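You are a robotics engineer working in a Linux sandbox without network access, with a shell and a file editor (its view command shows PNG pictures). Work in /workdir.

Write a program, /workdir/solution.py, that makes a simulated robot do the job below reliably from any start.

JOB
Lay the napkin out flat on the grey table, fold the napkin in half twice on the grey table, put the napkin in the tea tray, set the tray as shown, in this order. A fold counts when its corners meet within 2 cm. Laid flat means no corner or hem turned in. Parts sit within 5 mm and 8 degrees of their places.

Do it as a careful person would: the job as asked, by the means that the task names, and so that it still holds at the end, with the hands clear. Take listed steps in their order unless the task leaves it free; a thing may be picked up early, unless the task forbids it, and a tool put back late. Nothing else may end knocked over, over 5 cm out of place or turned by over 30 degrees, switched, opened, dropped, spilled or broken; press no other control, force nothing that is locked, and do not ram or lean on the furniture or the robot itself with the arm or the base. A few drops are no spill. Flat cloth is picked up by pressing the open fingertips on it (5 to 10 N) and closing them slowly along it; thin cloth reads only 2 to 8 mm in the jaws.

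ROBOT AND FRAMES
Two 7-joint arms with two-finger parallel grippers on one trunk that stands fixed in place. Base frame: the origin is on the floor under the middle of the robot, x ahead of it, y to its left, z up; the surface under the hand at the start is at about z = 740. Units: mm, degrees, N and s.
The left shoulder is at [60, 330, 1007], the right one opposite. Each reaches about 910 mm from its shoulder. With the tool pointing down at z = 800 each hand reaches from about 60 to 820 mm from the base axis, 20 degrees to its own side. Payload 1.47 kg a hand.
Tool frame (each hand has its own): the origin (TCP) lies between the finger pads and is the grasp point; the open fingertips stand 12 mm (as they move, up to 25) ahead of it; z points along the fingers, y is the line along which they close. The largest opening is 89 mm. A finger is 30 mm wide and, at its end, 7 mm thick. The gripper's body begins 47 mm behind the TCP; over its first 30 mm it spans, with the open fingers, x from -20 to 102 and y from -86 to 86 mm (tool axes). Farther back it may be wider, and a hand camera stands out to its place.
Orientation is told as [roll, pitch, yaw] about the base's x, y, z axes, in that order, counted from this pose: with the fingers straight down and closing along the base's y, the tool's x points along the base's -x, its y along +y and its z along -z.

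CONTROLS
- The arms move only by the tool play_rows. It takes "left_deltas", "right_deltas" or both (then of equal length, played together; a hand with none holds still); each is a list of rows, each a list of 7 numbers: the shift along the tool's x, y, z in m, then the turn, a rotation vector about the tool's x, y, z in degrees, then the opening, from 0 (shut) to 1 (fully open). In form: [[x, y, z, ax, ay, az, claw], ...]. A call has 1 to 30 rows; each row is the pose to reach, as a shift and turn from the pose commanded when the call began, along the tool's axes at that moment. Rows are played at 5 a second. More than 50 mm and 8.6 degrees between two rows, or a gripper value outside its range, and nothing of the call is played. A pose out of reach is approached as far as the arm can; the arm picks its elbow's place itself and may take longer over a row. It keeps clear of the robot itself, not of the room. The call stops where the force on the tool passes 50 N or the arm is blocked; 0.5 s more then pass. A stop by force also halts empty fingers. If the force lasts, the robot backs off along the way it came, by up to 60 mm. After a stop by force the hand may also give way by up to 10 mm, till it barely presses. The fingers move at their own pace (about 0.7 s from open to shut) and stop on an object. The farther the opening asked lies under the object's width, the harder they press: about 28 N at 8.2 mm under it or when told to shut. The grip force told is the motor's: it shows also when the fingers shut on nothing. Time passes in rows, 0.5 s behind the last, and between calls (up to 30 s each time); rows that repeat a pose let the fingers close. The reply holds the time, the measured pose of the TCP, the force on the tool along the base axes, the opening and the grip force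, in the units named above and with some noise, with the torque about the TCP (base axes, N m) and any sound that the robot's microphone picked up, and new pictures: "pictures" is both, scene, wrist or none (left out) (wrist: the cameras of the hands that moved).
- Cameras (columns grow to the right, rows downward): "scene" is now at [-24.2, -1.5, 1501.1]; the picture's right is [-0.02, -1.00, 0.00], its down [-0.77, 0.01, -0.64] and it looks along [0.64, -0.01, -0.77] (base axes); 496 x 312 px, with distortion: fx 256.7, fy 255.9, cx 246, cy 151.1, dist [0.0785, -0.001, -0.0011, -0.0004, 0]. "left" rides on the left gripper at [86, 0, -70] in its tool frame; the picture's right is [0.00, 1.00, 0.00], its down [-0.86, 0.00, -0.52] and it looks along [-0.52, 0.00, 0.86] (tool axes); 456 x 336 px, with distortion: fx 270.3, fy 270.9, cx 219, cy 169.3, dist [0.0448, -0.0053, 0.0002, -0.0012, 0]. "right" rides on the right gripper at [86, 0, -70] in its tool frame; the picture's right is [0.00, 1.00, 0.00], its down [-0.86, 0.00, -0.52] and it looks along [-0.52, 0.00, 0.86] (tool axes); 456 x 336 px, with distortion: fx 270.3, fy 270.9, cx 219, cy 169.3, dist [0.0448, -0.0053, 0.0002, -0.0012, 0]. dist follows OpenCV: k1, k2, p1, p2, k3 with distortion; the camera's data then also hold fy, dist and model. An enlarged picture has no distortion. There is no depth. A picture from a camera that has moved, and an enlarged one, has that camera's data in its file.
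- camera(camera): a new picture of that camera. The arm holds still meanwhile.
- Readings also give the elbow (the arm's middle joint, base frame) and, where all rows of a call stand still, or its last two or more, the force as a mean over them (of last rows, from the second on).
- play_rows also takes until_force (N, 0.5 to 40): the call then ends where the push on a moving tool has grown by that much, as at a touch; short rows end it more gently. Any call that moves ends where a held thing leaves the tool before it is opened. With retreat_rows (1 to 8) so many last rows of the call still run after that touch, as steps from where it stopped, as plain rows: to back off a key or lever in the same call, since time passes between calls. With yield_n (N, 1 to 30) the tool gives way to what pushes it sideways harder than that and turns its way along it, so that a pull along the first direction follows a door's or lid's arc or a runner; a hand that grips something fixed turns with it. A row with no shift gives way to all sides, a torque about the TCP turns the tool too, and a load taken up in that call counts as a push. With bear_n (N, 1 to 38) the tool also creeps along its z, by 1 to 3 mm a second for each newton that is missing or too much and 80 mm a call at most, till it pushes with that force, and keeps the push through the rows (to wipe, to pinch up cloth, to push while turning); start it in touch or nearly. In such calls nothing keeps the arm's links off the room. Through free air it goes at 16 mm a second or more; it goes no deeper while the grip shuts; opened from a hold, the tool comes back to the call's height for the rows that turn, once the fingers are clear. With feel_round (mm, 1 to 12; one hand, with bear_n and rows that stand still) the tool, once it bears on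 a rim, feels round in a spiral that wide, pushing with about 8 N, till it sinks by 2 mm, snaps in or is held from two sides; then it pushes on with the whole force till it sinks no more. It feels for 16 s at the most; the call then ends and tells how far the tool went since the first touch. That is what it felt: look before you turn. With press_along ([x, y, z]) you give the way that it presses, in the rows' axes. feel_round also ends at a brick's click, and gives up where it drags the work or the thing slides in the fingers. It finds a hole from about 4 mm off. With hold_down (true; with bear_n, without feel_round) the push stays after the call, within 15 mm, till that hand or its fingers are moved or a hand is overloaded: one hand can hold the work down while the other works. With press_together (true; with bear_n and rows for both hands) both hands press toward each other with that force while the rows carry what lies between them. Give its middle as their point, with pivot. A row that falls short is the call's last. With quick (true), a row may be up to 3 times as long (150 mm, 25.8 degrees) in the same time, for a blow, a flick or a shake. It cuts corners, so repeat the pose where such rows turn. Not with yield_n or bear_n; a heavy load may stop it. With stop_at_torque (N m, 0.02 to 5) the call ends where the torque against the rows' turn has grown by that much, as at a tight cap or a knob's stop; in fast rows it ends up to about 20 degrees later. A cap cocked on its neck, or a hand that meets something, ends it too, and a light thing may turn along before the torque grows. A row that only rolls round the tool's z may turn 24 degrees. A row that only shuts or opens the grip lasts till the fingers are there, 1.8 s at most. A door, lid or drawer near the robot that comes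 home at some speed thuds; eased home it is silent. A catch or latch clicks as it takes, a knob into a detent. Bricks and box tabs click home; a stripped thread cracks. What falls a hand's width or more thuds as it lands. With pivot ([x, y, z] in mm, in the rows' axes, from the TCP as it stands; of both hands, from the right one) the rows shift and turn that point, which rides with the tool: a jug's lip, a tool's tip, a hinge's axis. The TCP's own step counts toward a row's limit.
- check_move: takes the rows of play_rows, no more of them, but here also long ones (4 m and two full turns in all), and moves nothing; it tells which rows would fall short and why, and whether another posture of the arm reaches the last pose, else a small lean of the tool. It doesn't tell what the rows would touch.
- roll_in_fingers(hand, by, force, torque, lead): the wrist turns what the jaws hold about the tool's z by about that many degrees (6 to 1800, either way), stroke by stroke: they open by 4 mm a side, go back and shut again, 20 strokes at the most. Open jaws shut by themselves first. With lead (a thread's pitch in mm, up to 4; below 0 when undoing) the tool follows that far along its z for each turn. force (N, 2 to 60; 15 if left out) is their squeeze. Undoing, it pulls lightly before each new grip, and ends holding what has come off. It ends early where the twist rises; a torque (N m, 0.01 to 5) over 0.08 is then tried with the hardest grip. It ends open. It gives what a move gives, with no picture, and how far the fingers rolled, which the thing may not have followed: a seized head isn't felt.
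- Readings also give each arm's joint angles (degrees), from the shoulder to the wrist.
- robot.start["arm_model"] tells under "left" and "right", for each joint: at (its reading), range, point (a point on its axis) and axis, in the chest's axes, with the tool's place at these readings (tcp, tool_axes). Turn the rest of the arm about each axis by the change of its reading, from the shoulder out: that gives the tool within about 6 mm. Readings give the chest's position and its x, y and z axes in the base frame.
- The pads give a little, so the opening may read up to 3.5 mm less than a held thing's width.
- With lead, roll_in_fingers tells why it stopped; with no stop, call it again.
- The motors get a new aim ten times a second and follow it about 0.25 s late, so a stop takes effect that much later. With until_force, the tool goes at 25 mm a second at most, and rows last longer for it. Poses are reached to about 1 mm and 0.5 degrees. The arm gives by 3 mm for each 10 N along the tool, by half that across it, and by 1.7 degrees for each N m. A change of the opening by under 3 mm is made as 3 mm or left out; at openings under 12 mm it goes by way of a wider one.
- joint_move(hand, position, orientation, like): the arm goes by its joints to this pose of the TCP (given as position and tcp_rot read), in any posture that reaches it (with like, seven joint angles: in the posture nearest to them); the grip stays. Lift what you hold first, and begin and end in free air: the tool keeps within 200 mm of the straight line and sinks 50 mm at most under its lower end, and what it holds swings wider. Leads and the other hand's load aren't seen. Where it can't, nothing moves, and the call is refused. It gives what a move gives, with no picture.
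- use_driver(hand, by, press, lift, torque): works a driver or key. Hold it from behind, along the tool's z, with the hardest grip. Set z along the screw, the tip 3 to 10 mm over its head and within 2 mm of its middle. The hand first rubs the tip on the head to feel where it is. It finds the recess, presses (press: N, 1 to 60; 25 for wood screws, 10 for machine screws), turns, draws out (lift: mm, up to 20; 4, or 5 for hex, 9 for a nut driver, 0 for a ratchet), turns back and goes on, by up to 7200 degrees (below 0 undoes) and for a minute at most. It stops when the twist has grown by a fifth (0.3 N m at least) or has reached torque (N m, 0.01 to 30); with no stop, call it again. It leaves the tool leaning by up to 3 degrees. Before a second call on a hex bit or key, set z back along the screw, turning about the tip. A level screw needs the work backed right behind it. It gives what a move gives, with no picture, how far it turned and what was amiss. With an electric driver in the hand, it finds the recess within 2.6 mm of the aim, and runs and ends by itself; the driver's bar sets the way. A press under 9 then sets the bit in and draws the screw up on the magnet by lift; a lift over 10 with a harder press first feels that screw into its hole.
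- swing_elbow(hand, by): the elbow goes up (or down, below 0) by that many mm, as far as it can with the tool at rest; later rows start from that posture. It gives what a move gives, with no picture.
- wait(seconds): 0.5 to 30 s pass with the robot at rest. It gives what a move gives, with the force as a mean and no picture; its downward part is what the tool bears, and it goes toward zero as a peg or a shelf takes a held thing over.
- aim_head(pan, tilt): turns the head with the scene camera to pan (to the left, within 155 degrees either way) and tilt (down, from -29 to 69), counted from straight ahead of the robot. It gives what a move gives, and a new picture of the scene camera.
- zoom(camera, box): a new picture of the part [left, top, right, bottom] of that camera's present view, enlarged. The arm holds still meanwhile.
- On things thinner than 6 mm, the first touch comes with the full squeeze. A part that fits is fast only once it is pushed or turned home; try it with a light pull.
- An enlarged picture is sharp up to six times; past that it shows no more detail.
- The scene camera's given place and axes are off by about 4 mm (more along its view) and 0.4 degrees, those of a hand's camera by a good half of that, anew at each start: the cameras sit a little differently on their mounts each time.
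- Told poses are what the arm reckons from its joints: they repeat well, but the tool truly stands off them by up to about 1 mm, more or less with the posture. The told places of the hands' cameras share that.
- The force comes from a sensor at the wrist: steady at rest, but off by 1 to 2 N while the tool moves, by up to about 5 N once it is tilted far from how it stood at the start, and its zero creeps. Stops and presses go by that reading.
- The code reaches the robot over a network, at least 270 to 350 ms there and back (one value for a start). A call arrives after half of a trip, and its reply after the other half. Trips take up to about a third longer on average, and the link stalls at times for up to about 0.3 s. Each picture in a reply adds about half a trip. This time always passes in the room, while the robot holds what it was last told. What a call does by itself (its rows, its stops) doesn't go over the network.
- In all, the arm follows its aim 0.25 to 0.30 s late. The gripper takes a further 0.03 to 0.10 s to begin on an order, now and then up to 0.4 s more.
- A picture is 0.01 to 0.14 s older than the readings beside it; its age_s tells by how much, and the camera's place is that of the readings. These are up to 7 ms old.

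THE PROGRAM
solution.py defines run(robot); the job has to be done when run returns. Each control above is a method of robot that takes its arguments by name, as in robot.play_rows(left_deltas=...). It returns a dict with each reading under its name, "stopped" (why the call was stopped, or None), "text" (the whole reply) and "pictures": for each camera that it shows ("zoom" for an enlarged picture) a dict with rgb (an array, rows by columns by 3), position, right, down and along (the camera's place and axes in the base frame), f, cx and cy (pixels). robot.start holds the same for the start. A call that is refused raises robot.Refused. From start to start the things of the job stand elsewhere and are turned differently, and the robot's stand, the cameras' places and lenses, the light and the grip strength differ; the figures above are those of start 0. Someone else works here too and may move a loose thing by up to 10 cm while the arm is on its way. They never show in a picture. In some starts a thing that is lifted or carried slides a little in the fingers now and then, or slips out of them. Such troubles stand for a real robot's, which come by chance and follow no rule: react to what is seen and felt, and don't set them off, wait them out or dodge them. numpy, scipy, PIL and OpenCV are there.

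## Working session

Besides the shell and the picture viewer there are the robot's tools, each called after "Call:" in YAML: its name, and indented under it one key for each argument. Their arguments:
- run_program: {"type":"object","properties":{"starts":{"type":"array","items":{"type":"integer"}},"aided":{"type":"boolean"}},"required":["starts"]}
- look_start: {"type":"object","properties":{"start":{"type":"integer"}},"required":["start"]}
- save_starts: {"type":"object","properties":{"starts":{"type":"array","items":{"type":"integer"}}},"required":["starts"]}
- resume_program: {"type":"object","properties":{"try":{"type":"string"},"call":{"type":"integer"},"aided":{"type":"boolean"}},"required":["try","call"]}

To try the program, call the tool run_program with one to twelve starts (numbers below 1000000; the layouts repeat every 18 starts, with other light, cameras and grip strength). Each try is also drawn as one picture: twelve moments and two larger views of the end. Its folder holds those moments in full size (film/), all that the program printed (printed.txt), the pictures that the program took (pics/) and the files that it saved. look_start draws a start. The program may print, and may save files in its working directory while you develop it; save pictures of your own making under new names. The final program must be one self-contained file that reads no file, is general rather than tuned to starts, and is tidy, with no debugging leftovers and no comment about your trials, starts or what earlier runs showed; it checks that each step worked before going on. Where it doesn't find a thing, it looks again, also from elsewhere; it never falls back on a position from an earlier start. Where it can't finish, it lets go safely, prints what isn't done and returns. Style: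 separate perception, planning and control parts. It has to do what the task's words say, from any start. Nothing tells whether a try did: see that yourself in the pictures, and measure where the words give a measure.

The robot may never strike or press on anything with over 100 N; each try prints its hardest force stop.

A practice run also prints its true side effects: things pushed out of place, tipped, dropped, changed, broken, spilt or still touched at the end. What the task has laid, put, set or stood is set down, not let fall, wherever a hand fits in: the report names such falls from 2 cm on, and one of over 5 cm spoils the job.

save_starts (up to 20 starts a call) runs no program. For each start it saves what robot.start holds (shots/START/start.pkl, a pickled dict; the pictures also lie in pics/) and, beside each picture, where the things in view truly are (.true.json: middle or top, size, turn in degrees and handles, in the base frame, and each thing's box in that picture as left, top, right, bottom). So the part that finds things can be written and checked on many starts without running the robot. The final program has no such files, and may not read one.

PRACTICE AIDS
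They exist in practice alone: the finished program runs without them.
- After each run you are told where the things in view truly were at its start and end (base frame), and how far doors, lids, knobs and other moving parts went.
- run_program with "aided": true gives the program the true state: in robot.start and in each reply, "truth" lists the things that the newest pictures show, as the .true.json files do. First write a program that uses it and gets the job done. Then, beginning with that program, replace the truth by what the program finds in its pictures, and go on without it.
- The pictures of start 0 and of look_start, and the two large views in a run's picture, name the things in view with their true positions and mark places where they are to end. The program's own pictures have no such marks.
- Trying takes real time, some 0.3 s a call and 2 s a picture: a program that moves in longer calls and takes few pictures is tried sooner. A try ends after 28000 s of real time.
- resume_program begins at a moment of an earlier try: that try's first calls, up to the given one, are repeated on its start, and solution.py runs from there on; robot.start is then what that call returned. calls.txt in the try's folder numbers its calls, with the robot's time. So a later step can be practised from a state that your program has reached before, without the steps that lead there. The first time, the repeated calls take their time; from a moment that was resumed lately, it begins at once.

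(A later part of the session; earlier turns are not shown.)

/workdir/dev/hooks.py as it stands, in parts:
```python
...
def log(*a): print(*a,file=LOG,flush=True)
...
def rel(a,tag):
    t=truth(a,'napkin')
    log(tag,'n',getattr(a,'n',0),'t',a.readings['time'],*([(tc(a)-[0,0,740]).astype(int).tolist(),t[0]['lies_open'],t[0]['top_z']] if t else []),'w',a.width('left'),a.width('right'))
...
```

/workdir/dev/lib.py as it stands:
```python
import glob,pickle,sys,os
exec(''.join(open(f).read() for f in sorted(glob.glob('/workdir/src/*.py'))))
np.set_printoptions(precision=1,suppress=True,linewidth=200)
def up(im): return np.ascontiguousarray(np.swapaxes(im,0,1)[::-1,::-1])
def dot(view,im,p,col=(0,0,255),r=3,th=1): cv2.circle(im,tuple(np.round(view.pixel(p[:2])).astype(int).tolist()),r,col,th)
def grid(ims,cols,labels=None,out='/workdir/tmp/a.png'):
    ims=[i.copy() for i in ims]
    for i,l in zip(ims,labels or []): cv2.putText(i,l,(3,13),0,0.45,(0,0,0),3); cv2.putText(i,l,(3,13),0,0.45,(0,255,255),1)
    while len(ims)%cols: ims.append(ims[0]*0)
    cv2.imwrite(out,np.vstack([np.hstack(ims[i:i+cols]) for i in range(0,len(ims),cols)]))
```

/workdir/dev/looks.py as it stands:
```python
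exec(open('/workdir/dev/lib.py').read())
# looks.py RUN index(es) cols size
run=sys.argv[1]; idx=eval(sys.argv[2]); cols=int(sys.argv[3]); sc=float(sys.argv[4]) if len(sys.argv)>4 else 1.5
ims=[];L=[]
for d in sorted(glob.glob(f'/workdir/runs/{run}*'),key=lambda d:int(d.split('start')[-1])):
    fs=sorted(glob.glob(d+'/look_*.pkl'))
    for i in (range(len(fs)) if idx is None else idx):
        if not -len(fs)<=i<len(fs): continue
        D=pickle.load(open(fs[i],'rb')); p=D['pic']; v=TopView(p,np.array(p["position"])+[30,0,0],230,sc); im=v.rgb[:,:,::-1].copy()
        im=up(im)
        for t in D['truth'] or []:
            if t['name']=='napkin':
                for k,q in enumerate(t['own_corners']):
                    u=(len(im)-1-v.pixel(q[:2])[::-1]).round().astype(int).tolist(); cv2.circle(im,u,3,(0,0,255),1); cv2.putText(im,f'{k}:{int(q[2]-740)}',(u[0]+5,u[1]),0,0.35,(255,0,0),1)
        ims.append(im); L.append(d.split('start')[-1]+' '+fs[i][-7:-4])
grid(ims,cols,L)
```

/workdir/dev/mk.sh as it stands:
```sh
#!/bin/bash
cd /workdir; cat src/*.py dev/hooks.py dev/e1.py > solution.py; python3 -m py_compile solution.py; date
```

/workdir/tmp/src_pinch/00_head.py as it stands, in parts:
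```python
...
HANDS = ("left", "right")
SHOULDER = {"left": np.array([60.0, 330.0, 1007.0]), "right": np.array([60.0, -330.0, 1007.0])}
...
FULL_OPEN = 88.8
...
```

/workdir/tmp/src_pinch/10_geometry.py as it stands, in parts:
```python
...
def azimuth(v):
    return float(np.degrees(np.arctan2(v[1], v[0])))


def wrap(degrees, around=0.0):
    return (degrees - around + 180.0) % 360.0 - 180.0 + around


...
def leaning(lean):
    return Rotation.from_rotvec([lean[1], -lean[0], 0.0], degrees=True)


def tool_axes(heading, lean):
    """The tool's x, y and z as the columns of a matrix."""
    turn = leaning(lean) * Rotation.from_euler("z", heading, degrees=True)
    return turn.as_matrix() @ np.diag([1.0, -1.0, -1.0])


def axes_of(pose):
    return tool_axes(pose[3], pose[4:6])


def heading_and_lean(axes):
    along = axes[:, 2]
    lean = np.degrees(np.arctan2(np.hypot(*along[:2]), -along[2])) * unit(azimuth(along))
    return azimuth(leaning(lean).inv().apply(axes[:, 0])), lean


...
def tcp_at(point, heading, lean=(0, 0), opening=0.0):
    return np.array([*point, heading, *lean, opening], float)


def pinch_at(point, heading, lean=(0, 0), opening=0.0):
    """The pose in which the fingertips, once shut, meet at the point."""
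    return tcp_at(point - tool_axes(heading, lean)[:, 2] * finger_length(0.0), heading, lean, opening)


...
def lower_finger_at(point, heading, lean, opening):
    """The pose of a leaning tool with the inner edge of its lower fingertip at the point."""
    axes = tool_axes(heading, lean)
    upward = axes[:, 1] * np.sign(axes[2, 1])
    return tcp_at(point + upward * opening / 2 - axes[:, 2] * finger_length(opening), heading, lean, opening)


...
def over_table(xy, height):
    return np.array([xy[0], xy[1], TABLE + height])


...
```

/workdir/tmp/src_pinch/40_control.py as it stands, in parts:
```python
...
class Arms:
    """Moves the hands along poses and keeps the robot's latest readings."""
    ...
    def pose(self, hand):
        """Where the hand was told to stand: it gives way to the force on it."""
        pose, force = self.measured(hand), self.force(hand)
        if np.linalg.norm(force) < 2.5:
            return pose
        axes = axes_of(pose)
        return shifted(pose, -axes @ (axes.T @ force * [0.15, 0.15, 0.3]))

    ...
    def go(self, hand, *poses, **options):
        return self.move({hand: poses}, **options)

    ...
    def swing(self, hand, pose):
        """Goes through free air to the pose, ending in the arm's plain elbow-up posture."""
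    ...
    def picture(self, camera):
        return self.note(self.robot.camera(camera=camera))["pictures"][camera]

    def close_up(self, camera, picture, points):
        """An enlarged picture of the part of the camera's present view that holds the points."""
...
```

Call:
run_program:
  starts: [0,2,4,7,8,9,28,29,30,31,21,35]
  aided: true

```text
start 0: the program ran to its end; ended at 107 s after 45 calls; force stops 0; side effects: none; picture: runs/030_start0/film.png
truly, at the start (base frame, mm): napkin middle [649.0, 396.0, 759.0], its own corners [[604.0, 395.0, 742.0], [635.0, 484.0, 752.0], [712.0, 349.0, 785.0], [630.0, 299.0, 741.0]], 28% lying open; grey table top [750.0, -35.0, 740.0], turned 90.0 degrees; tea tray top [669.0, -277.0, 745.0], turned -94.0 degrees; tea tray middle [672.0, -228.0, 749.0], turned -94.0 degrees; red saucer middle [492.0, -37.0, 756.0], turned -118.0 degrees; green tea beaker middle [492.0, -218.0, 774.0], turned -90.0 degrees; red saucer middle [492.0, -146.0, 756.0], turned -90.0 degrees; green tea beaker middle [492.0, -286.0, 774.0], turned -90.0 degrees; copper tea caddy middle [492.0, -354.0, 779.0], turned -90.0 degrees; cup board middle [492.0, -210.0, 744.0], turned -90.0 degrees
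truly, at the end (base frame, mm): napkin middle [590.0, 435.0, 741.0], its own corners [[446.0, 582.0, 742.0], [738.0, 574.0, 738.0], [732.0, 285.0, 741.0], [450.0, 289.0, 741.0]], 97% lying open; grey table top [750.0, -35.0, 740.0], turned 90.0 degrees; tea tray top [669.0, -277.0, 745.0], turned -94.0 degrees; tea tray middle [672.0, -228.0, 749.0], turned -94.0 degrees; red saucer middle [492.0, -37.0, 756.0], turned -118.0 degrees; green tea beaker middle [492.0, -218.0, 774.0], turned -90.0 degrees; red saucer middle [492.0, -146.0, 756.0], turned -90.0 degrees; green tea beaker middle [492.0, -286.0, 774.0], turned -90.0 degrees; copper tea caddy middle [492.0, -354.0, 779.0], turned -90.0 degrees; cup board middle [492.0, -210.0, 744.0], turned -90.0 degrees
truly, parts that move: green mailer left front ear turns from 90 (shut) to 0 (open) degrees: -0 at the start, -0 to -0 on the way, -0 at the end
EXC

start 2: the program ran to its end; ended at 149 s after 67 calls; force stops 0; side effects: none; picture: runs/030_start2/film.png
truly, at the start (base frame, mm): napkin middle [491.0, 306.0, 759.0], its own corners [[437.0, 329.0, 741.0], [508.0, 400.0, 746.0], [609.0, 294.0, 745.0], [447.0, 232.0, 743.0]], 34% lying open; grey table top [650.0, -185.0, 740.0], turned 90.0 degrees; tea tray top [599.0, -429.0, 745.0], turned -93.0 degrees; tea tray middle [602.0, -379.0, 749.0], turned -93.0 degrees; red saucer middle [407.0, -182.0, 755.0], turned -28.0 degrees; green tea beaker middle [392.0, -368.0, 774.0], turned -90.0 degrees; red saucer middle [392.0, -296.0, 756.0], turned -90.0 degrees; green tea beaker middle [401.0, -592.0, 765.0], turned -126.0 degrees; copper tea caddy middle [392.0, -504.0, 779.0], turned -90.0 degrees; cup board middle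 [392.0, -360.0, 744.0], turned -90.0 degrees
truly, at the end (base frame, mm): napkin middle [485.0, 214.0, 743.0], its own corners [[363.0, 168.0, 741.0], [554.0, 252.0, 748.0], [637.0, 139.0, 741.0], [344.0, 144.0, 741.0]], 50% lying open; grey table top [650.0, -185.0, 740.0], turned 90.0 degrees; tea tray top [599.0, -429.0, 745.0], turned -93.0 degrees; tea tray middle [602.0, -379.0, 749.0], turned -93.0 degrees; red saucer middle [407.0, -182.0, 755.0], turned -28.0 degrees; green tea beaker middle [392.0, -368.0, 774.0], turned -90.0 degrees; red saucer middle [392.0, -296.0, 756.0], turned -90.0 degrees; green tea beaker middle [401.0, -592.0, 765.0], turned -126.0 degrees; copper tea caddy middle [392.0, -504.0, 779.0], turned -90.0 degrees; cup board middle [392.0, -360.0, 744.0], turned -90.0 degrees

start 4: the program ran to its end; ended at 180 s after 75 calls; force stops 0; side effects: none; picture: runs/030_start4/film.png
truly, at the start (base frame, mm): napkin middle [588.0, 355.0, 759.0], its own corners [[508.0, 356.0, 741.0], [582.0, 435.0, 751.0], [721.0, 398.0, 741.0], [540.0, 274.0, 742.0]], 32% lying open; grey table top [700.0, -85.0, 740.0], turned 90.0 degrees; tea tray top [625.0, -358.0, 745.0], turned -88.0 degrees; tea tray middle [624.0, -308.0, 749.0], turned -88.0 degrees; red saucer middle [458.0, -86.0, 756.0], turned -73.0 degrees; green tea beaker middle [442.0, -268.0, 774.0], turned -90.0 degrees; red saucer middle [442.0, -196.0, 756.0], turned -90.0 degrees; green tea beaker middle [442.0, -336.0, 774.0], turned -90.0 degrees; copper tea caddy middle [442.0, -404.0, 779.0], turned -90.0 degrees; cup board middle [442.0, -260.0, 744.0], turned -90.0 degrees
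truly, at the end (base frame, mm): napkin middle [531.0, 313.0, 744.0], its own corners [[386.0, 255.0, 741.0], [569.0, 346.0, 770.0], [682.0, 230.0, 741.0], [388.0, 234.0, 741.0]], 51% lying open; grey table top [700.0, -85.0, 740.0], turned 90.0 degrees; tea tray top [625.0, -358.0, 745.0], turned -88.0 degrees; tea tray middle [624.0, -308.0, 749.0], turned -88.0 degrees; red saucer middle [458.0, -86.0, 756.0], turned -73.0 degrees; green tea beaker middle [442.0, -268.0, 774.0], turned -90.0 degrees; red saucer middle [442.0, -196.0, 756.0], turned -90.0 degrees; green tea beaker middle [442.0, -336.0, 774.0], turned -90.0 degrees; copper tea caddy middle [442.0, -404.0, 779.0], turned -90.0 degrees; cup board middle [442.0, -260.0, 744.0], turned -90.0 degrees

start 7: the program ran to its end; ended at 119 s after 57 calls; force stops 0; side effects: none; picture: runs/030_start7/film.png
truly, at the start (base frame, mm): napkin middle [511.0, 256.0, 761.0], its own corners [[458.0, 283.0, 741.0], [546.0, 337.0, 746.0], [605.0, 231.0, 767.0], [462.0, 174.0, 742.0]], 33% lying open; grey table top [650.0, -235.0, 740.0], turned 90.0 degrees; tea tray top [607.0, -469.0, 745.0], turned -90.0 degrees; tea tray middle [607.0, -419.0, 749.0], turned -90.0 degrees; red saucer middle [392.0, -270.0, 756.0], turned -90.0 degrees; green tea beaker middle [415.0, -419.0, 774.0], turned -19.0 degrees; red saucer middle [392.0, -346.0, 756.0], turned -90.0 degrees; green tea beaker middle [417.0, -639.0, 765.0], turned -41.0 degrees; copper tea caddy middle [469.0, -495.0, 771.0], turned 71.0 degrees; cup board middle [392.0, -410.0, 744.0], turned -90.0 degrees
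truly, at the end (base frame, mm): napkin middle [487.0, 168.0, 746.0], its own corners [[469.0, 207.0, 754.0], [529.0, 173.0, 770.0], [634.0, 87.0, 741.0], [356.0, 105.0, 741.0]], 48% lying open; grey table top [650.0, -235.0, 740.0], turned 90.0 degrees; tea tray top [607.0, -469.0, 745.0], turned -90.0 degrees; tea tray middle [607.0, -419.0, 749.0], turned -90.0 degrees; red saucer middle [392.0, -270.0, 756.0], turned -90.0 degrees; green tea beaker middle [415.0, -419.0, 774.0], turned -19.0 degrees; red saucer middle [392.0, -346.0, 756.0], turned -90.0 degrees; green tea beaker middle [417.0, -639.0, 765.0], turned -41.0 degrees; copper tea caddy middle [469.0, -495.0, 771.0], turned 71.0 degrees; cup board middle [392.0, -410.0, 744.0], turned -90.0 degrees

start 8: the program ran to its end; ended at 91 s after 43 calls; force stops 0; side effects: none; picture: runs/030_start8/film.png
truly, at the start (base frame, mm): napkin middle [606.0, 389.0, 758.0], its own corners [[557.0, 414.0, 741.0], [623.0, 482.0, 755.0], [736.0, 383.0, 741.0], [553.0, 331.0, 741.0]], 33% lying open; grey table top [800.0, -85.0, 740.0], turned 90.0 degrees; tea tray top [740.0, -330.0, 745.0], turned -95.0 degrees; tea tray middle [744.0, -280.0, 749.0], turned -95.0 degrees; red saucer middle [606.0, -27.0, 747.0], turned 66.0 degrees; green tea beaker middle [542.0, -281.0, 774.0], turned -89.0 degrees; red saucer middle [542.0, -209.0, 756.0], turned -89.0 degrees; green tea beaker middle [543.0, -349.0, 774.0], turned -89.0 degrees; copper tea caddy middle [557.0, -503.0, 762.0], turned -177.0 degrees; cup board middle [542.0, -273.0, 744.0], turned -89.0 degrees
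truly, at the end (base frame, mm): napkin middle [637.0, 388.0, 741.0], its own corners [[489.0, 530.0, 731.0], [780.0, 530.0, 734.0], [782.0, 242.0, 741.0], [503.0, 251.0, 751.0]], 98% lying open; grey table top [800.0, -85.0, 740.0], turned 90.0 degrees; tea tray top [740.0, -330.0, 745.0], turned -95.0 degrees; tea tray middle [744.0, -280.0, 749.0], turned -95.0 degrees; red saucer middle [606.0, -27.0, 747.0], turned 66.0 degrees; green tea beaker middle [542.0, -281.0, 774.0], turned -89.0 degrees; red saucer middle [542.0, -209.0, 756.0], turned -89.0 degrees; green tea beaker middle [543.0, -349.0, 774.0], turned -89.0 degrees; copper tea caddy middle [557.0, -503.0, 762.0], turned -177.0 degrees; cup board middle [542.0, -273.0, 744.0], turned -89.0 degrees
truly, parts that move: green mailer left front ear turns from 90 (shut) to 0 (open) degrees: -0 at the start, -0 to -0 on the way, -0 at the end
EXC

start 9: the program ran to its end; ended at 112 s after 53 calls; force stops 0; side effects: none; picture: runs/030_start9/film.png
truly, at the start (base frame, mm): napkin middle [492.0, 276.0, 756.0], its own corners [[419.0, 277.0, 741.0], [499.0, 358.0, 748.0], [640.0, 265.0, 741.0], [499.0, 182.0, 743.0]], 33% lying open; grey table top [600.0, -185.0, 740.0], turned 90.0 degrees; tea tray top [535.0, -421.0, 745.0], turned -93.0 degrees; tea tray middle [538.0, -371.0, 749.0], turned -93.0 degrees; red saucer middle [341.0, -187.0, 756.0], turned -21.0 degrees; green tea beaker middle [342.0, -368.0, 774.0], turned -90.0 degrees; red saucer middle [342.0, -296.0, 756.0], turned -90.0 degrees; green tea beaker middle [342.0, -436.0, 774.0], turned -90.0 degrees; copper tea caddy middle [391.0, -586.0, 770.0], turned 116.0 degrees; cup board middle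 [342.0, -360.0, 744.0], turned -90.0 degrees
truly, at the end (base frame, mm): napkin middle [430.0, 219.0, 743.0], its own corners [[290.0, 152.0, 741.0], [458.0, 264.0, 749.0], [580.0, 137.0, 741.0], [293.0, 142.0, 741.0]], 51% lying open; grey table top [600.0, -185.0, 740.0], turned 90.0 degrees; tea tray top [535.0, -421.0, 745.0], turned -93.0 degrees; tea tray middle [538.0, -371.0, 749.0], turned -93.0 degrees; red saucer middle [341.0, -187.0, 756.0], turned -21.0 degrees; green tea beaker middle [342.0, -368.0, 774.0], turned -90.0 degrees; red saucer middle [342.0, -296.0, 756.0], turned -90.0 degrees; green tea beaker middle [342.0, -436.0, 774.0], turned -90.0 degrees; copper tea caddy middle [391.0, -586.0, 770.0], turned 116.0 degrees; cup board middle [342.0, -360.0, 744.0], turned -90.0 degrees

start 28: the program ran to its end; ended at 210 s after 97 calls; force stops 0; side effects: none; picture: runs/030_start28/film.png
truly, at the start (base frame, mm): napkin middle [531.0, 195.0, 758.0], its own corners [[509.0, 224.0, 741.0], [587.0, 261.0, 759.0], [638.0, 106.0, 741.0], [457.0, 156.0, 742.0]], 34% lying open; grey table top [650.0, -235.0, 740.0], turned 90.0 degrees; tea tray top [604.0, -490.0, 745.0], turned -90.0 degrees; tea tray middle [605.0, -440.0, 749.0], turned -90.0 degrees; red saucer middle [407.0, -214.0, 752.0], turned 100.0 degrees; green tea beaker middle [392.0, -418.0, 774.0], turned -90.0 degrees; red saucer middle [392.0, -346.0, 756.0], turned -90.0 degrees; green tea beaker middle [415.0, -486.0, 774.0], turned -94.0 degrees; copper tea caddy middle [430.0, -632.0, 770.0], turned -152.0 degrees; cup board middle [392.0, -410.0, 744.0], turned -90.0 degrees
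truly, at the end (base frame, mm): napkin middle [438.0, 76.0, 744.0], its own corners [[404.0, 156.0, 741.0], [541.0, 237.0, 741.0], [604.0, -30.0, 741.0], [317.0, -75.0, 741.0]], 81% lying open; grey table top [650.0, -235.0, 740.0], turned 90.0 degrees; tea tray top [604.0, -490.0, 745.0], turned -90.0 degrees; tea tray middle [605.0, -440.0, 749.0], turned -90.0 degrees; red saucer middle [407.0, -214.0, 752.0], turned 100.0 degrees; green tea beaker middle [392.0, -418.0, 774.0], turned -90.0 degrees; red saucer middle [392.0, -346.0, 756.0], turned -90.0 degrees; green tea beaker middle [415.0, -486.0, 774.0], turned -94.0 degrees; copper tea caddy middle [430.0, -632.0, 770.0], turned -152.0 degrees; cup board middle [392.0, -410.0, 744.0], turned -90.0 degrees

start 29: the program ran to its end; ended at 139 s after 63 calls; force stops 0; side effects: none; picture: runs/030_start29/film.png
truly, at the start (base frame, mm): napkin middle [587.0, 320.0, 757.0], its own corners [[526.0, 352.0, 740.0], [611.0, 405.0, 748.0], [722.0, 299.0, 741.0], [541.0, 239.0, 743.0]], 35% lying open; grey table top [700.0, -135.0, 740.0], turned 90.0 degrees; tea tray top [645.0, -408.0, 745.0], turned -95.0 degrees; tea tray middle [649.0, -358.0, 749.0], turned -95.0 degrees; red saucer middle [524.0, -80.0, 747.0], turned 177.0 degrees; green tea beaker middle [442.0, -318.0, 774.0], turned -90.0 degrees; red saucer middle [442.0, -246.0, 756.0], turned -90.0 degrees; green tea beaker middle [442.0, -386.0, 774.0], turned -90.0 degrees; copper tea caddy middle [442.0, -454.0, 779.0], turned -90.0 degrees; cup board middle [442.0, -310.0, 744.0], turned -90.0 degrees
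truly, at the end (base frame, mm): napkin middle [564.0, 115.0, 742.0], its own corners [[626.0, 275.0, 741.0], [639.0, 247.0, 741.0], [619.0, -45.0, 741.0], [618.0, -2.0, 759.0]], 52% lying open; grey table top [700.0, -135.0, 740.0], turned 90.0 degrees; tea tray top [645.0, -408.0, 745.0], turned -95.0 degrees; tea tray middle [649.0, -358.0, 749.0], turned -95.0 degrees; red saucer middle [524.0, -80.0, 747.0], turned 177.0 degrees; green tea beaker middle [442.0, -318.0, 774.0], turned -90.0 degrees; red saucer middle [442.0, -246.0, 756.0], turned -90.0 degrees; green tea beaker middle [442.0, -386.0, 774.0], turned -90.0 degrees; copper tea caddy middle [442.0, -454.0, 779.0], turned -90.0 degrees; cup board middle [442.0, -310.0, 744.0], turned -90.0 degrees

start 30: the program ran to its end; ended at 96 s after 43 calls; force stops 0; side effects: none; picture: runs/030_start30/film.png
truly, at the start (base frame, mm): napkin middle [532.0, 286.0, 757.0], its own corners [[462.0, 284.0, 740.0], [543.0, 385.0, 763.0], [670.0, 322.0, 741.0], [496.0, 222.0, 741.0]], 34% lying open; grey table top [700.0, -135.0, 740.0], turned 90.0 degrees; tea tray top [653.0, -389.0, 745.0], turned -87.0 degrees; tea tray middle [651.0, -339.0, 749.0], turned -87.0 degrees; red saucer middle [459.0, -116.0, 752.0], turned 26.0 degrees; green tea beaker middle [442.0, -318.0, 774.0], turned -90.0 degrees; red saucer middle [442.0, -246.0, 756.0], turned -90.0 degrees; green tea beaker middle [461.0, -404.0, 774.0], turned 64.0 degrees; copper tea caddy middle [471.0, -537.0, 762.0], turned -178.0 degrees; cup board middle [442.0, -310.0, 744.0], turned -90.0 degrees
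truly, at the end (base frame, mm): napkin middle [561.0, 83.0, 743.0], its own corners [[623.0, 239.0, 741.0], [638.0, 214.0, 741.0], [616.0, -78.0, 741.0], [631.0, -38.0, 758.0]], 51% lying open; grey table top [700.0, -135.0, 740.0], turned 90.0 degrees; tea tray top [653.0, -389.0, 745.0], turned -87.0 degrees; tea tray middle [651.0, -339.0, 749.0], turned -87.0 degrees; red saucer middle [459.0, -116.0, 752.0], turned 26.0 degrees; green tea beaker middle [442.0, -318.0, 774.0], turned -90.0 degrees; red saucer middle [442.0, -246.0, 756.0], turned -90.0 degrees; green tea beaker middle [461.0, -404.0, 774.0], turned 64.0 degrees; copper tea caddy middle [471.0, -537.0, 762.0], turned -178.0 degrees; cup board middle [442.0, -310.0, 744.0], turned -90.0 degrees

start 31: the program ran to its end; ended at 144 s after 55 calls; force stops 0; side effects: none; picture: runs/030_start31/film.png
truly, at the start (base frame, mm): napkin middle [653.0, 408.0, 758.0], its own corners [[547.0, 418.0, 741.0], [652.0, 494.0, 745.0], [792.0, 414.0, 741.0], [610.0, 330.0, 741.0]], 35% lying open; grey table top [750.0, -35.0, 740.0], turned 90.0 degrees; tea tray top [678.0, -306.0, 745.0], turned -97.0 degrees; tea tray middle [684.0, -256.0, 749.0], turned -97.0 degrees; red saucer middle [492.0, -70.0, 756.0], turned -90.0 degrees; green tea beaker middle [492.0, -218.0, 774.0], turned -90.0 degrees; red saucer middle [492.0, -146.0, 756.0], turned -90.0 degrees; green tea beaker middle [499.0, -433.0, 765.0], turned -7.0 degrees; copper tea caddy middle [501.0, -327.0, 779.0], turned 18.0 degrees; cup board middle [492.0, -210.0, 744.0], turned -90.0 degrees
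truly, at the end (base frame, mm): napkin middle [615.0, 130.0, 742.0], its own corners [[679.0, 287.0, 741.0], [683.0, 265.0, 741.0], [673.0, -28.0, 741.0], [688.0, 1.0, 756.0]], 52% lying open; grey table top [750.0, -35.0, 740.0], turned 90.0 degrees; tea tray top [678.0, -306.0, 745.0], turned -97.0 degrees; tea tray middle [684.0, -256.0, 749.0], turned -97.0 degrees; red saucer middle [492.0, -70.0, 756.0], turned -90.0 degrees; green tea beaker middle [492.0, -218.0, 774.0], turned -90.0 degrees; red saucer middle [492.0, -146.0, 756.0], turned -90.0 degrees; green tea beaker middle [499.0, -433.0, 765.0], turned -7.0 degrees; copper tea caddy middle [501.0, -327.0, 779.0], turned 18.0 degrees; cup board middle [492.0, -210.0, 744.0], turned -90.0 degrees
truly, parts that move: green mailer front wall turns from 90 (shut) to 0 (open) degrees: -0 at the start, -0 to -0 on the way, -0 at the end; green mailer left front ear turns from 90 (shut) to 0 (open) degrees: -0 at the start, -0 to -0 on the way, -0 at the end

start 21: the program ran to its end; ended at 108 s after 57 calls; force stops 0; side effects: none; picture: runs/030_start21/film.png
truly, at the start (base frame, mm): napkin middle [423.0, 373.0, 759.0], its own corners [[384.0, 388.0, 741.0], [456.0, 447.0, 746.0], [547.0, 358.0, 755.0], [359.0, 281.0, 741.0]], 33% lying open; grey table top [600.0, -85.0, 740.0], turned 90.0 degrees; tea tray top [528.0, -315.0, 745.0], turned -90.0 degrees; tea tray middle [528.0, -265.0, 749.0], turned -90.0 degrees; red saucer middle [530.0, -32.0, 747.0], turned -64.0 degrees; green tea beaker middle [342.0, -268.0, 774.0], turned -90.0 degrees; red saucer middle [342.0, -196.0, 756.0], turned -90.0 degrees; green tea beaker middle [360.0, -370.0, 774.0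], turned 72.0 degrees; copper tea caddy middle [386.0, -475.0, 770.0], turned 126.0 degrees; cup board middle [342.0, -260.0, 744.0], turned -90.0 degrees; tea tray leaflet middle [793.0, 39.0, 873.0], turned -94.0 degrees
truly, at the end (base frame, mm): napkin middle [391.0, 176.0, 741.0], its own corners [[245.0, 321.0, 734.0], [531.0, 319.0, 741.0], [544.0, 35.0, 741.0], [253.0, 26.0, 747.0]], 98% lying open; grey table top [600.0, -85.0, 740.0], turned 90.0 degrees; tea tray top [528.0, -315.0, 745.0], turned -90.0 degrees; tea tray middle [528.0, -265.0, 749.0], turned -90.0 degrees; red saucer middle [530.0, -32.0, 747.0], turned -64.0 degrees; green tea beaker middle [342.0, -268.0, 774.0], turned -90.0 degrees; red saucer middle [342.0, -196.0, 756.0], turned -90.0 degrees; green tea beaker middle [360.0, -370.0, 774.0], turned 72.0 degrees; copper tea caddy middle [386.0, -475.0, 770.0], turned 126.0 degrees; cup board middle [342.0, -260.0, 744.0], turned -90.0 degrees

start 35: the program ran to its end; ended at 247 s after 115 calls; force stops 0; side effects: none; picture: runs/030_start35/film.png
truly, at the start (base frame, mm): napkin middle [499.0, 337.0, 754.0], its own corners [[442.0, 355.0, 741.0], [552.0, 410.0, 742.0], [627.0, 275.0, 741.0], [453.0, 267.0, 749.0]], 38% lying open; grey table top [600.0, -135.0, 740.0], turned 90.0 degrees; tea tray top [562.0, -386.0, 745.0], turned -89.0 degrees; tea tray middle [562.0, -336.0, 749.0], turned -89.0 degrees; red saucer middle [348.0, -123.0, 753.0], turned -103.0 degrees; green tea beaker middle [342.0, -318.0, 774.0], turned -90.0 degrees; red saucer middle [342.0, -246.0, 756.0], turned -90.0 degrees; green tea beaker middle [342.0, -386.0, 774.0], turned -90.0 degrees; copper tea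 caddy middle [366.0, -539.0, 762.0], turned 5.0 degrees; cup board middle [342.0, -310.0, 744.0], turned -90.0 degrees; tea tray leaflet middle [813.0, -79.0, 873.0], turned -86.0 degrees
truly, at the end (base frame, mm): napkin middle [441.0, 100.0, 745.0], its own corners [[504.0, 222.0, 754.0], [527.0, 243.0, 741.0], [556.0, -36.0, 741.0], [292.0, 35.0, 741.0]], 60% lying open; grey table top [600.0, -135.0, 740.0], turned 90.0 degrees; tea tray top [562.0, -386.0, 745.0], turned -89.0 degrees; tea tray middle [562.0, -336.0, 749.0], turned -89.0 degrees; red saucer middle [348.0, -123.0, 753.0], turned -103.0 degrees; green tea beaker middle [342.0, -318.0, 774.0], turned -90.0 degrees; red saucer middle [342.0, -246.0, 756.0], turned -90.0 degrees; green tea beaker middle [342.0, -386.0, 774.0], turned -90.0 degrees; copper tea caddy middle [366.0, -539.0, 762.0], turned 5.0 degrees; cup board middle [342.0, -310.0, 744.0], turned -90.0 degrees
```

```bash
cd /workdir; cat > dev/logs.sh <<'EOF'
#!/bin/bash
# logs.sh RUN pattern [width]
cd /workdir; for d in $(ls -d runs/$1* | sort -t t -k3 -n); do echo "== ${d##*start}"; grep -E "$2" $d/log.txt | cut -c1-${3:-150} | sed 's/, /,/g'; done
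EOF
chmod +x dev/logs.sh; dev/logs.sh 030 "STOP|NOTE|Error|Refused|Failed|^grip|^carried|^scoop F" 190; for d in runs/030*; do echo -n "${d##*start}: "; grep ^look $d/log.txt | awk '{printf "%s ", $(NF-4)}'; echo; done; python3 dev/looks.py 030 '[-2,-1]' 8 2.4
```

```text
== 0
Refused: it found no way there; nothing moved
== 2
grip n 62 t 135.3 [[340,437,-4],[631,429,-4],[633,138,1],[347,145,1]] 0.98 748.0 w 8.4 88.8
carried n 63 t 140.9 [[363,168,2],[554,252,8],[637,139,1],[344,144,1]] 0.5 770.0 w 2.0 88.8
== 4
grip n 70 t 166.9 [[384,523,1],[677,518,2],[679,231,1],[389,235,1]] 0.97 746.0 w 1.6 89.0
carried n 71 t 172.5 [[468,330,54],[568,348,29],[682,230,1],[388,234,1]] 0.51 794.0 w 1.6 89.0
== 7
grip n 52 t 106.2 [[338,381,-1],[629,379,-4],[632,89,1],[356,104,1]] 0.97 751.0 w 1.5 88.9
carried n 53 t 111.5 [[469,207,17],[529,176,31],[634,87,1],[356,105,1]] 0.48 778.0 w 1.5 88.9
== 8
Refused: it found no way there; nothing moved
== 9
grip n 48 t 98.4 [[291,436,-5],[581,429,-4],[579,138,1],[294,142,1]] 0.97 748.0 w 1.9 88.8
carried n 49 t 103.7 [[290,152,1],[458,264,8],[580,137,1],[294,142,1]] 0.51 776.0 w 1.7 88.8
== 21
NOTE 46 left hand out of reach,approached as far as the arm can: row 11 (row 11: joint 2,4 at its end (1 is at the shoulder); short by 24.0 mm and 7.0 degrees)
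NOTE 47 left hand out of reach,approached as far as the arm can: row 3 (row 3: joint 2,4 at its end (1 is at the shoulder); short by 8.0 mm and 1.0 degrees)
grip n 47 t 92.2 [[245,321,-6],[531,319,1],[544,35,1],[253,26,7]] 0.98 749.0 w 86.0 86.0
NOTE 48 left hand out of reach,approached as far as the arm can: row 1 (row 1: joint 2,4 at its end (1 is at the shoulder); short by 9.0 mm and 3.0 degrees)
carried n 48 t 93.4 [[245,321,-6],[531,319,1],[544,35,1],[253,26,7]] 0.98 749.0 w 0.0 0.0
== 28
grip n 91 t 195.6 [[404,156,1],[541,237,1],[604,-30,1],[317,-75,1]] 0.81 770.0 w 0.0 0.0
carried n 92 t 200.1 [[404,156,1],[541,237,1],[604,-30,1],[317,-75,1]] 0.81 770.0 w 0.0 0.0
== 29
grip n 57 t 123.3 [[360,272,19],[639,247,1],[617,-46,1],[362,-8,4]] 0.96 764.0 w 1.5 7.0
carried n 58 t 127.8 [[616,271,28],[639,247,1],[619,-45,1],[610,-1,13]] 0.5 774.0 w 1.5 1.9
== 30
grip n 37 t 80.3 [[362,236,15],[638,214,1],[615,-78,1],[361,-37,22]] 0.94 765.0 w 1.6 1.6
carried n 38 t 84.9 [[614,235,23],[638,214,1],[616,-78,1],[614,-37,32]] 0.49 774.0 w 1.6 1.6
== 31
grip n 49 t 127.3 [[412,284,20],[684,266,1],[669,-28,1],[418,0,12]] 0.95 763.0 w 1.6 10.9
carried n 50 t 131.9 [[665,284,28],[683,265,1],[673,-28,1],[660,-1,20]] 0.49 777.0 w 1.6 8.3
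== 35
grip n 109 t 231.7 [[261,211,21],[514,234,1],[561,-13,1],[273,-77,1]] 0.89 771.0 w 1.4 0.0
carried n 110 t 236.2 [[516,210,28],[527,243,1],[556,-36,1],[292,35,1]] 0.6 776.0 w 1.4 0.0
0: 0.28 0.52 0.88 0.89 0.84 0.98 0.97 
2: 0.34 0.67 0.79 0.8 0.97 0.98 0.97 0.97 0.5 
21: 0.33 0.64 0.92 0.99 0.97 0.98 0.98 
28: 0.34 0.55 0.84 0.84 0.83 0.87 0.86 0.86 0.85 0.89 0.88 0.88 0.8 0.78 0.81 
29: 0.35 0.64 0.7 0.78 0.97 0.98 0.98 0.98 0.52 
30: 0.34 0.68 0.98 0.96 0.95 0.51 
31: 0.35 0.63 0.77 0.78 0.95 0.98 0.97 0.95 0.52 
35: 0.38 0.58 0.88 0.88 0.83 0.96 0.94 0.96 0.88 0.96 0.94 0.99 0.92 0.89 0.6 
4: 0.32 0.57 0.77 0.79 0.95 0.98 0.97 0.99 0.98 0.97 0.51 
7: 0.33 0.61 0.95 0.98 0.97 0.98 0.48 
8: 0.33 0.67 0.98 0.99 0.98 0.98 
9: 0.33 0.62 0.84 0.99 0.98 0.98 0.51 
```

View /workdir/tmp/a.png

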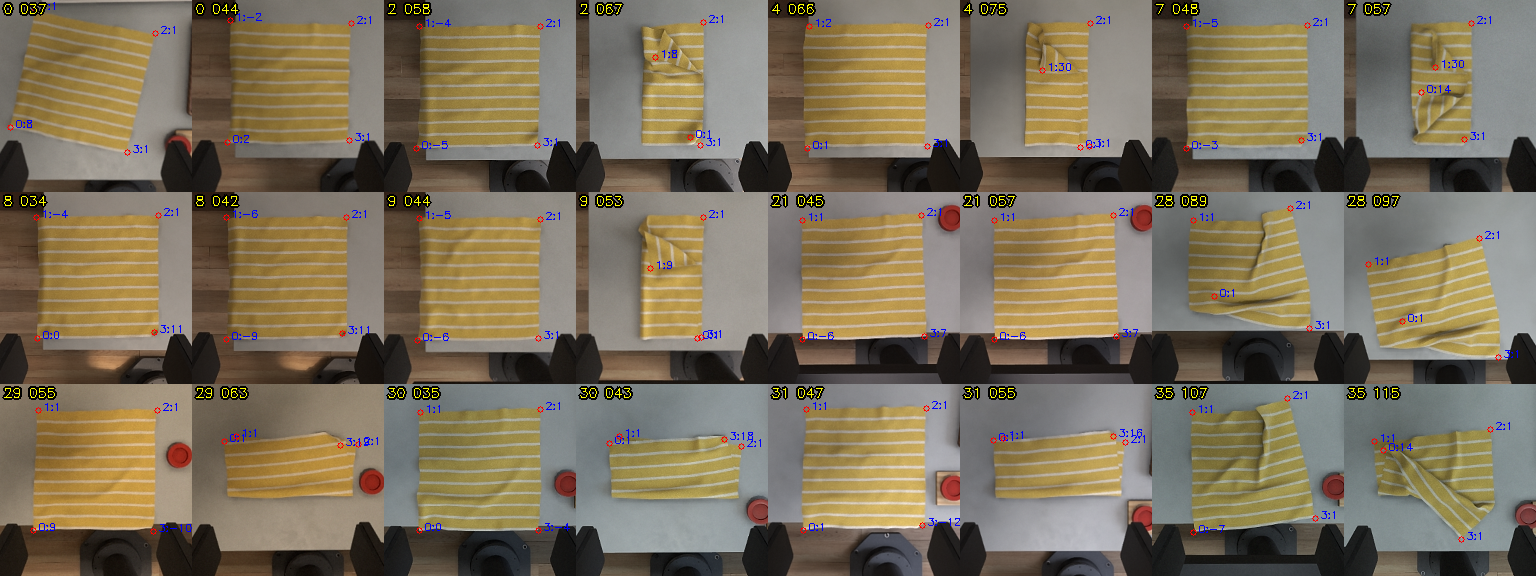

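```bash
cd /workdir; for s in 29 30 31; do grep -E "^(look|sheet|grip|scoop)" runs/030_start$s/log.txt | tail -5 | head -4| cut -c1-150| sed 's/, /,/g'; done; sed -i "s/glob.glob(f'\/workdir\/runs\/{run}\*')/[d for r in run.split(',') for d in glob.glob(f'\/workdir\/runs\/{r}*')]/" dev/looks.py; python3 dev/looks.py 030_start28,030_start35 'range(12)' 8 2.4
```

```text
sheet [282.4 284.6] -0.7 6.5 False 2 off [4.9 0.2]
look n 55 t 114.0 [[349,271,9],[638,260,1],[638,-26,1],[348,-17,-10]] 0.98 749.0 w 88.8 88.8
sheet [283.5 285.1] -0.4 6.6 False 2 off [ 4.8 -0.5]
grip n 57 t 123.3 [[360,272,19],[639,247,1],[617,-46,1],[362,-8,4]] 0.96 764.0 w 1.5 7.0
sheet [289.1 289.7] 1.1 14.4 False 2 off [6.5 3.9]
look n 35 t 71.3 [[350,234,0],[633,232,1],[640,-56,1],[350,-51,-4]] 0.95 753.0 w 88.8 88.8
sheet [287.9 289.7] 0.5 14.0 False 2 off [ 3. -0.]
grip n 37 t 80.3 [[362,236,15],[638,214,1],[615,-78,1],[361,-37,22]] 0.94 765.0 w 1.6 1.6
sheet [289.1 290.7] -0.7 7.9 True 2 off [ 6.  -1.4]
look n 47 t 117.4 [[393,284,1],[683,276,1],[687,-10,1],[405,-2,-12]] 0.95 748.0 w 88.9 88.9
sheet [288.8 291.5] -0.1 8.4 True 2 off [ 2.1 -1.4]
grip n 49 t 127.3 [[412,284,20],[684,266,1],[669,-28,1],[418,0,12]] 0.95 763.0 w 1.6 10.9
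```

View /workdir/tmp/a.png

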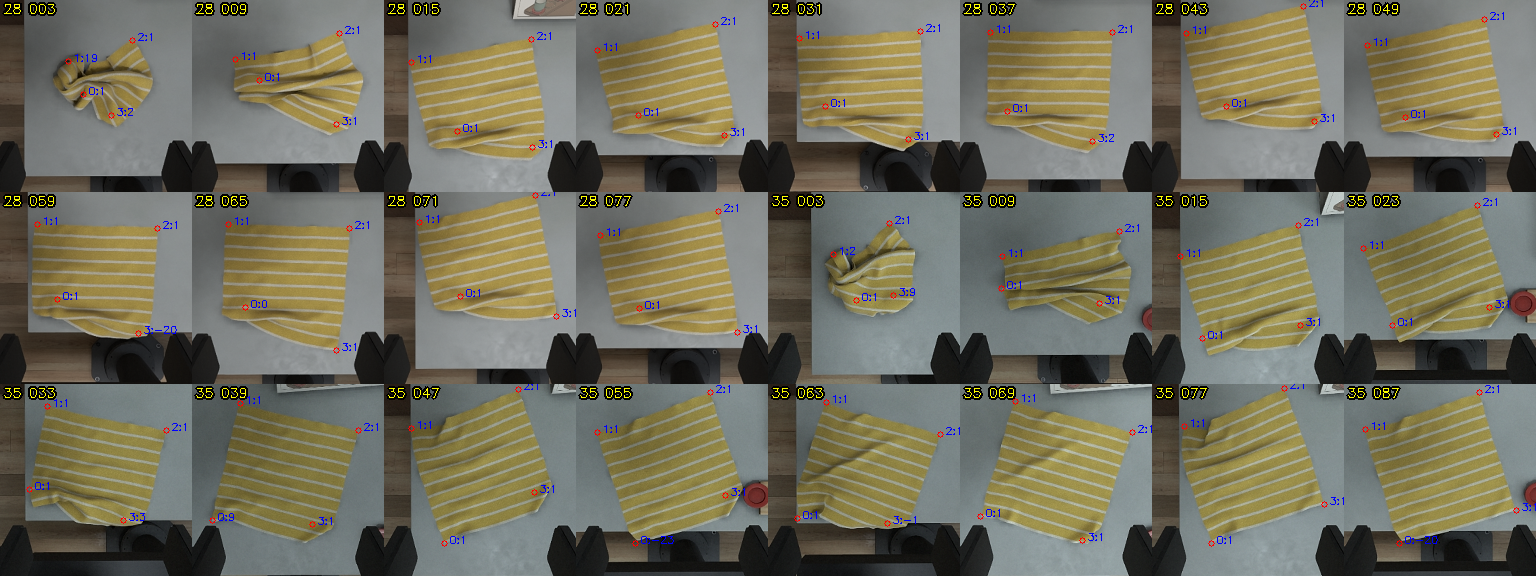

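```bash
cd /workdir; cat > dev/ik.py <<'EOF'
exec(open('/workdir/dev/lib.py').read())
S0=pickle.load(open('/workdir/shots/0/start.pkl','rb')); M=S0['arm_model']
def fk(h,q):
    m=M[h]; R=np.eye(3); t=np.zeros(3); pts=[]
    for j,qq in zip(m['joints'],q):
        p=np.array(j['point'],float); Rj=Rotation.from_rotvec(np.array(j['axis'])*np.radians(qq-j['at'])).as_matrix()
        pts.append(R@p+t); t=R@(p-Rj@p)+t; R=R@Rj
    return R@np.array(m['tcp'])+t+[0,0,1007], R@np.array(m['tool_axes']).T, np.array(pts)+[0,0,1007]
def ik(h,pose,q0,w=0.02):
    lo,hi=np.array([j['range'] for j in M[h]['joints']],float).T; A=axes_of(pose); q0=np.clip(q0,lo+2,hi-2)
    def f(q):
        p,R,_=fk(h,q); return np.r_[p-pose[:3],3*Rotation.from_matrix(A.T@R).as_rotvec(degrees=True),w*(q-q0)]
    r=optimize.least_squares(f,q0,bounds=(lo+1,hi-1),max_nfev=40); return r.x,np.linalg.norm(r.fun[:6])
EOF
cat > tmp/t.py <<'EOF'
exec(open('/workdir/dev/ik.py').read())
for h in HANDS:
    print(h,{k:v for k,v in M[h].items() if k!='joints'})
    for j in M[h]['joints']: print(j)
    print(fk(h,S0[h+'_joint angles'])[:2])
EOF
python3 tmp/t.py 2>&1 | cut -c1-220
```

```text
left {'at': [65.75, -19.58, -42.23, 113.52, -13.25, 81.5, -152.81], 'range': [[-175.0, 175.0], [-116.0, 118.0], [-175.0, 175.0], [-3.0, 181.0], [-175.0, 175.0], [-95.0, 178.0], [-175.0, 175.0]], 'point': [[60.0, 330.0, 0
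Traceback (most recent call last):
  File "/workdir/tmp/t.py", line 4, in <module>
    for j in M[h]['joints']: print(j)
             ~~~~^^^^^^^^^^
KeyError: 'joints'
```

```bash
cd /workdir; python3 - <<'EOF'
p='dev/ik.py'; s=open(p).read()
s=s.replace("""    for j,qq in zip(m['joints'],q):
        p=np.array(j['point'],float); Rj=Rotation.from_rotvec(np.array(j['axis'])*np.radians(qq-j['at'])).as_matrix()""","""    for k,qq in enumerate(q):
        p=np.array(m['point'][k],float); Rj=Rotation.from_rotvec(np.array(m['axis'][k])*np.radians(qq-m['at'][k])).as_matrix()""").replace("np.array([j['range'] for j in M[h]['joints']],float)","np.array(M[h]['range'],float)")
open(p,'w').write(s)
EOF
cat > tmp/t.py <<'EOF'
exec(open('/workdir/dev/ik.py').read())
for h in HANDS:
    for k in ('point','axis','tcp','tool_axes'): print(k,np.round(M[h][k],2).tolist())
    print(fk(h,S0[h+'_joint angles'])[:2])
EOF
python3 tmp/t.py 2>&1 | cut -c1-260
```

```text
point [[60.0, 330.0, 0.0], [60.0, 330.0, 0.0], [19.7, 419.5, 276.1], [66.9, 400.6, 289.1], [386.2, 256.3, 312.9], [386.2, 256.3, 312.9], [453.8, 221.7, 215.8]]
axis [[0.0, 0.0, -1.0], [0.91, 0.41, 0.0], [0.14, -0.31, -0.94], [0.42, 0.88, -0.23], [-0.88, 0.45, 0.15], [0.46, 0.89, 0.0], [-0.0, -0.0, 1.0]]
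tcp [453.8, 222.0, 66.0]
tool_axes [[-1.0, 0.0, -0.0], [0.0, 1.0, 0.0], [0.0, 0.0, -1.0]]
(array([ 454. ,  222.3, 1073.3]), array([[-1., -0.,  0.],
       [-0.,  1.,  0.],
       [-0.,  0., -1.]]))
point [[60.0, -330.0, 0.0], [60.0, -330.0, 0.0], [50.6, -444.4, 269.6], [93.4, -417.0, 282.7], [375.9, -209.6, 305.3], [375.9, -209.6, 305.3], [434.1, -160.6, 208.3]]
axis [[0.0, 0.0, 1.0], [-1.0, 0.08, 0.0], [-0.03, -0.39, 0.92], [-0.58, 0.76, 0.3], [0.76, 0.64, -0.15], [-0.64, 0.76, -0.0], [0.0, -0.0, -1.0]]
tcp [434.3, -160.7, 58.5]
tool_axes [[-1.0, 0.0, -0.0], [0.0, 1.0, -0.0], [0.0, -0.0, -1.0]]
(array([ 434.3, -160.7, 1065.9]), array([[-1.,  0.,  0.],
       [ 0.,  1.,  0.],
       [-0.,  0., -1.]]))
```

```bash
cd /workdir; cat > tmp/t.py <<'EOF'
exec(open('/workdir/dev/ik.py').read())
def rolled(h,point,a,b,o=0):
    s=1 if h=='left' else -1
    hd,ln=heading_and_lean(leaning((a,0)).as_matrix()@tool_axes(-s*90,(0,-s*b)))
    return pinch_at(point,hd,ln,o)
for b in (30,45,55):
  for xe,lane in ((260,173),(260,70),(460,178),(410,70)):
    for h,s in (('left',1),('right',-1)):
        y=lane+s*135; out=[]
        P=[rolled(h,over_table([xe+dx,y],z),a,b) for dx,z,a in ((130,90,0),(40,50,30),(0,0,30),(0,0,45),(0,0,60))]
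        Q=[rolled(h,over_table([xe+dx,y],z),a,b) for dx,z,a in ((180,80,-20),(265,15,-20),(265,15,-40))]
        o=azimuth(P[0][:3]-SHOULDER[h]); q0,_=ik(h,P[0],np.array([-s*o,0,0,100,0,70,s*wrap(P[0][3]-o)]))
        q=q0
        for p in P[1:]:
            q,e=ik(h,p,q); out.append(int(e))
            if p is P[3]: qg=q
        q=q0
        for p in Q: q,e=ik(h,p,q); out.append(int(e))
        pts=fk(h,qg)[2]
        print(b,xe,lane,h,out[1:4],out[4:],qg.astype(int),'elbow',pts[3].astype(int),'wrist',pts[5].astype(int))
EOF
python3 tmp/t.py 2>&1 | cut -c1-260
```

```text
30 260 173 left [33, 13, 4] [0, 0, 0] [ -29  -77 -146  179  -89   68 -151] elbow [-212  210 1025] wrist [ 47 405 891]
30 260 173 right [0, 0, 0] [0, 0, 0] [ 65  43  19 157  41 -74 -60] elbow [ 143 -107 1186] wrist [  60 -130  846]
30 260 70 left [35, 24, 17] [0, 0, 0] [ 30 -65 173 176 173  10 -69] elbow [-191  469 1083] wrist [ 31 328 852]
30 260 70 right [0, 0, 0] [0, 0, 0] [   2  -72  126  165  173   24 -128] elbow [-230 -300 1063] wrist [  34 -159  881]
30 460 178 left [0, 0, 0] [0, 19, 66] [-100   67   68  163   19  -22 -173] elbow [  59  612 1101] wrist [261 383 927]
30 460 178 right [0, 0, 0] [0, 33, 74] [ 19  46  29 141  16 -59 -87] elbow [ 280 -224 1176] wrist [241 -95 851]
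30 410 70 left [0, 0, 31] [0, 0, 31] [ -65  -72  114  172  163   83 -173] elbow [ -14   49 1074] wrist [211 275 927]
30 410 70 right [0, 0, 11] [0, 0, 34] [ 128   58  -67  156  165   49 -173] elbow [ -62  -95 1143] wrist [ 211 -135  927]
45 260 173 left [0, 0, 0] [0, 0, 0] [  20  -51 -127  177  -28   31 -173] elbow [-158  456 1164] wrist [ 80 446 908]
45 260 173 right [0, 12, 34] [0, 0, 0] [ 173   84  -58  157  173   39 -129] elbow [-227 -254 1008] wrist [  62 -108  875]
45 260 70 left [30, 0, 0] [0, 0, 0] [  60  -59 -173  179  -86   -4 -140] elbow [ -74  574 1109] wrist [ 60 356 870]
45 260 70 right [0, 26, 59] [0, 0, 0] [ -22  -47  109  176  173   57 -173] elbow [-131 -198 1192] wrist [ 113 -199  941]
45 460 178 left [0, 0, 0] [0, 19, 57] [-104   65   64  154   13    6 -173] elbow [  38  609 1107] wrist [280 451 908]
45 460 178 right [0, 0, 19] [0, 18, 52] [ 112   63  -63  141  163   63 -173] elbow [   0  -59 1116] wrist [280 -95 908]
45 410 70 left [0, 0, 0] [0, 0, 18] [ -96   76   60  168   10  -20 -173] elbow [  74  624 1050] wrist [230 343 908]
45 410 70 right [0, 0, 30] [0, 0, 15] [ 117   67  -63  161  167   82 -173] elbow [ -28  -60 1096] wrist [ 230 -203  908]
55 260 173 left [0, 0, 0] [0, 0, 0] [-149   57   51  168  -22   41 -173] elbow [-147  499 1137] wrist [100 487 888]
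55 260 173 right [0, 25, 54] [0, 0, 0] [ 146   52  -63  163  173   64 -173] elbow [-118 -153 1167] wrist [ 130 -137  920]
55 260 70 left [5, 0, 0] [0, 0, 0] [  47  -59 -150  179  -37   15 -170] elbow [-104  551 1118] wrist [ 97 384 884]
55 260 70 right [0, 29, 62] [0, 0, 0] [ -38  -55  119  179  173   84 -173] elbow [-110 -134 1153] wrist [ 135 -238  925]
55 460 178 left [0, 0, 0] [0, 19, 49] [-102   67   60  145   10   22 -173] elbow [  43  613 1094] wrist [300 492 888]
55 460 178 right [0, 0, 22] [0, 9, 37] [ 106   69  -61  142  165   82 -173] elbow [  25  -45 1087] wrist [ 300 -136  888]
55 410 70 left [0, 0, 0] [0, 0, 8] [ -99   74   58  162    7    0 -173] elbow [  56  623 1057] wrist [250 384 888]
55 410 70 right [0, 0, 33] [0, 0, 3] [ 107   76  -59  160  170  103 -173] elbow [  17  -38 1051] wrist [ 250 -244  888]
```

```bash
cd /workdir; cp dev/e1.py dev/e030.py; cat > dev/e1.py <<'EOF'
@guarded
def run(robot):
    a=Arms(robot); x0=360.5; y=-37
    a.swing('left',tcp_at([338,110,790],-90,(0,-80),FULL_OPEN))
    P=lambda i,z,o: lower_finger_at(over_table([x0+i,y],z),90,(12,0),o)
    a.go('right',P(-32,30,86),P(-32,-14,86))
    pic=a.picture('left')
    for q in ((-32,-14,86),(-14,-15,86),(-8,-6,86),(-2,2,86),(3,5,86),(4,5,70),(4,5,54),(4,5,38),(4,5,24),(4,5,12),(4,5,0)):
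        a.go('right',P(*q),step=7); a.close_up('left',pic,over_table([x0+25,y],5)+np.array([[-65,0,-20],[65,0,20]])); rel(a,str(q))
EOF
dev/mk.sh
```

```text
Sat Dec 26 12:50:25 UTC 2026
```

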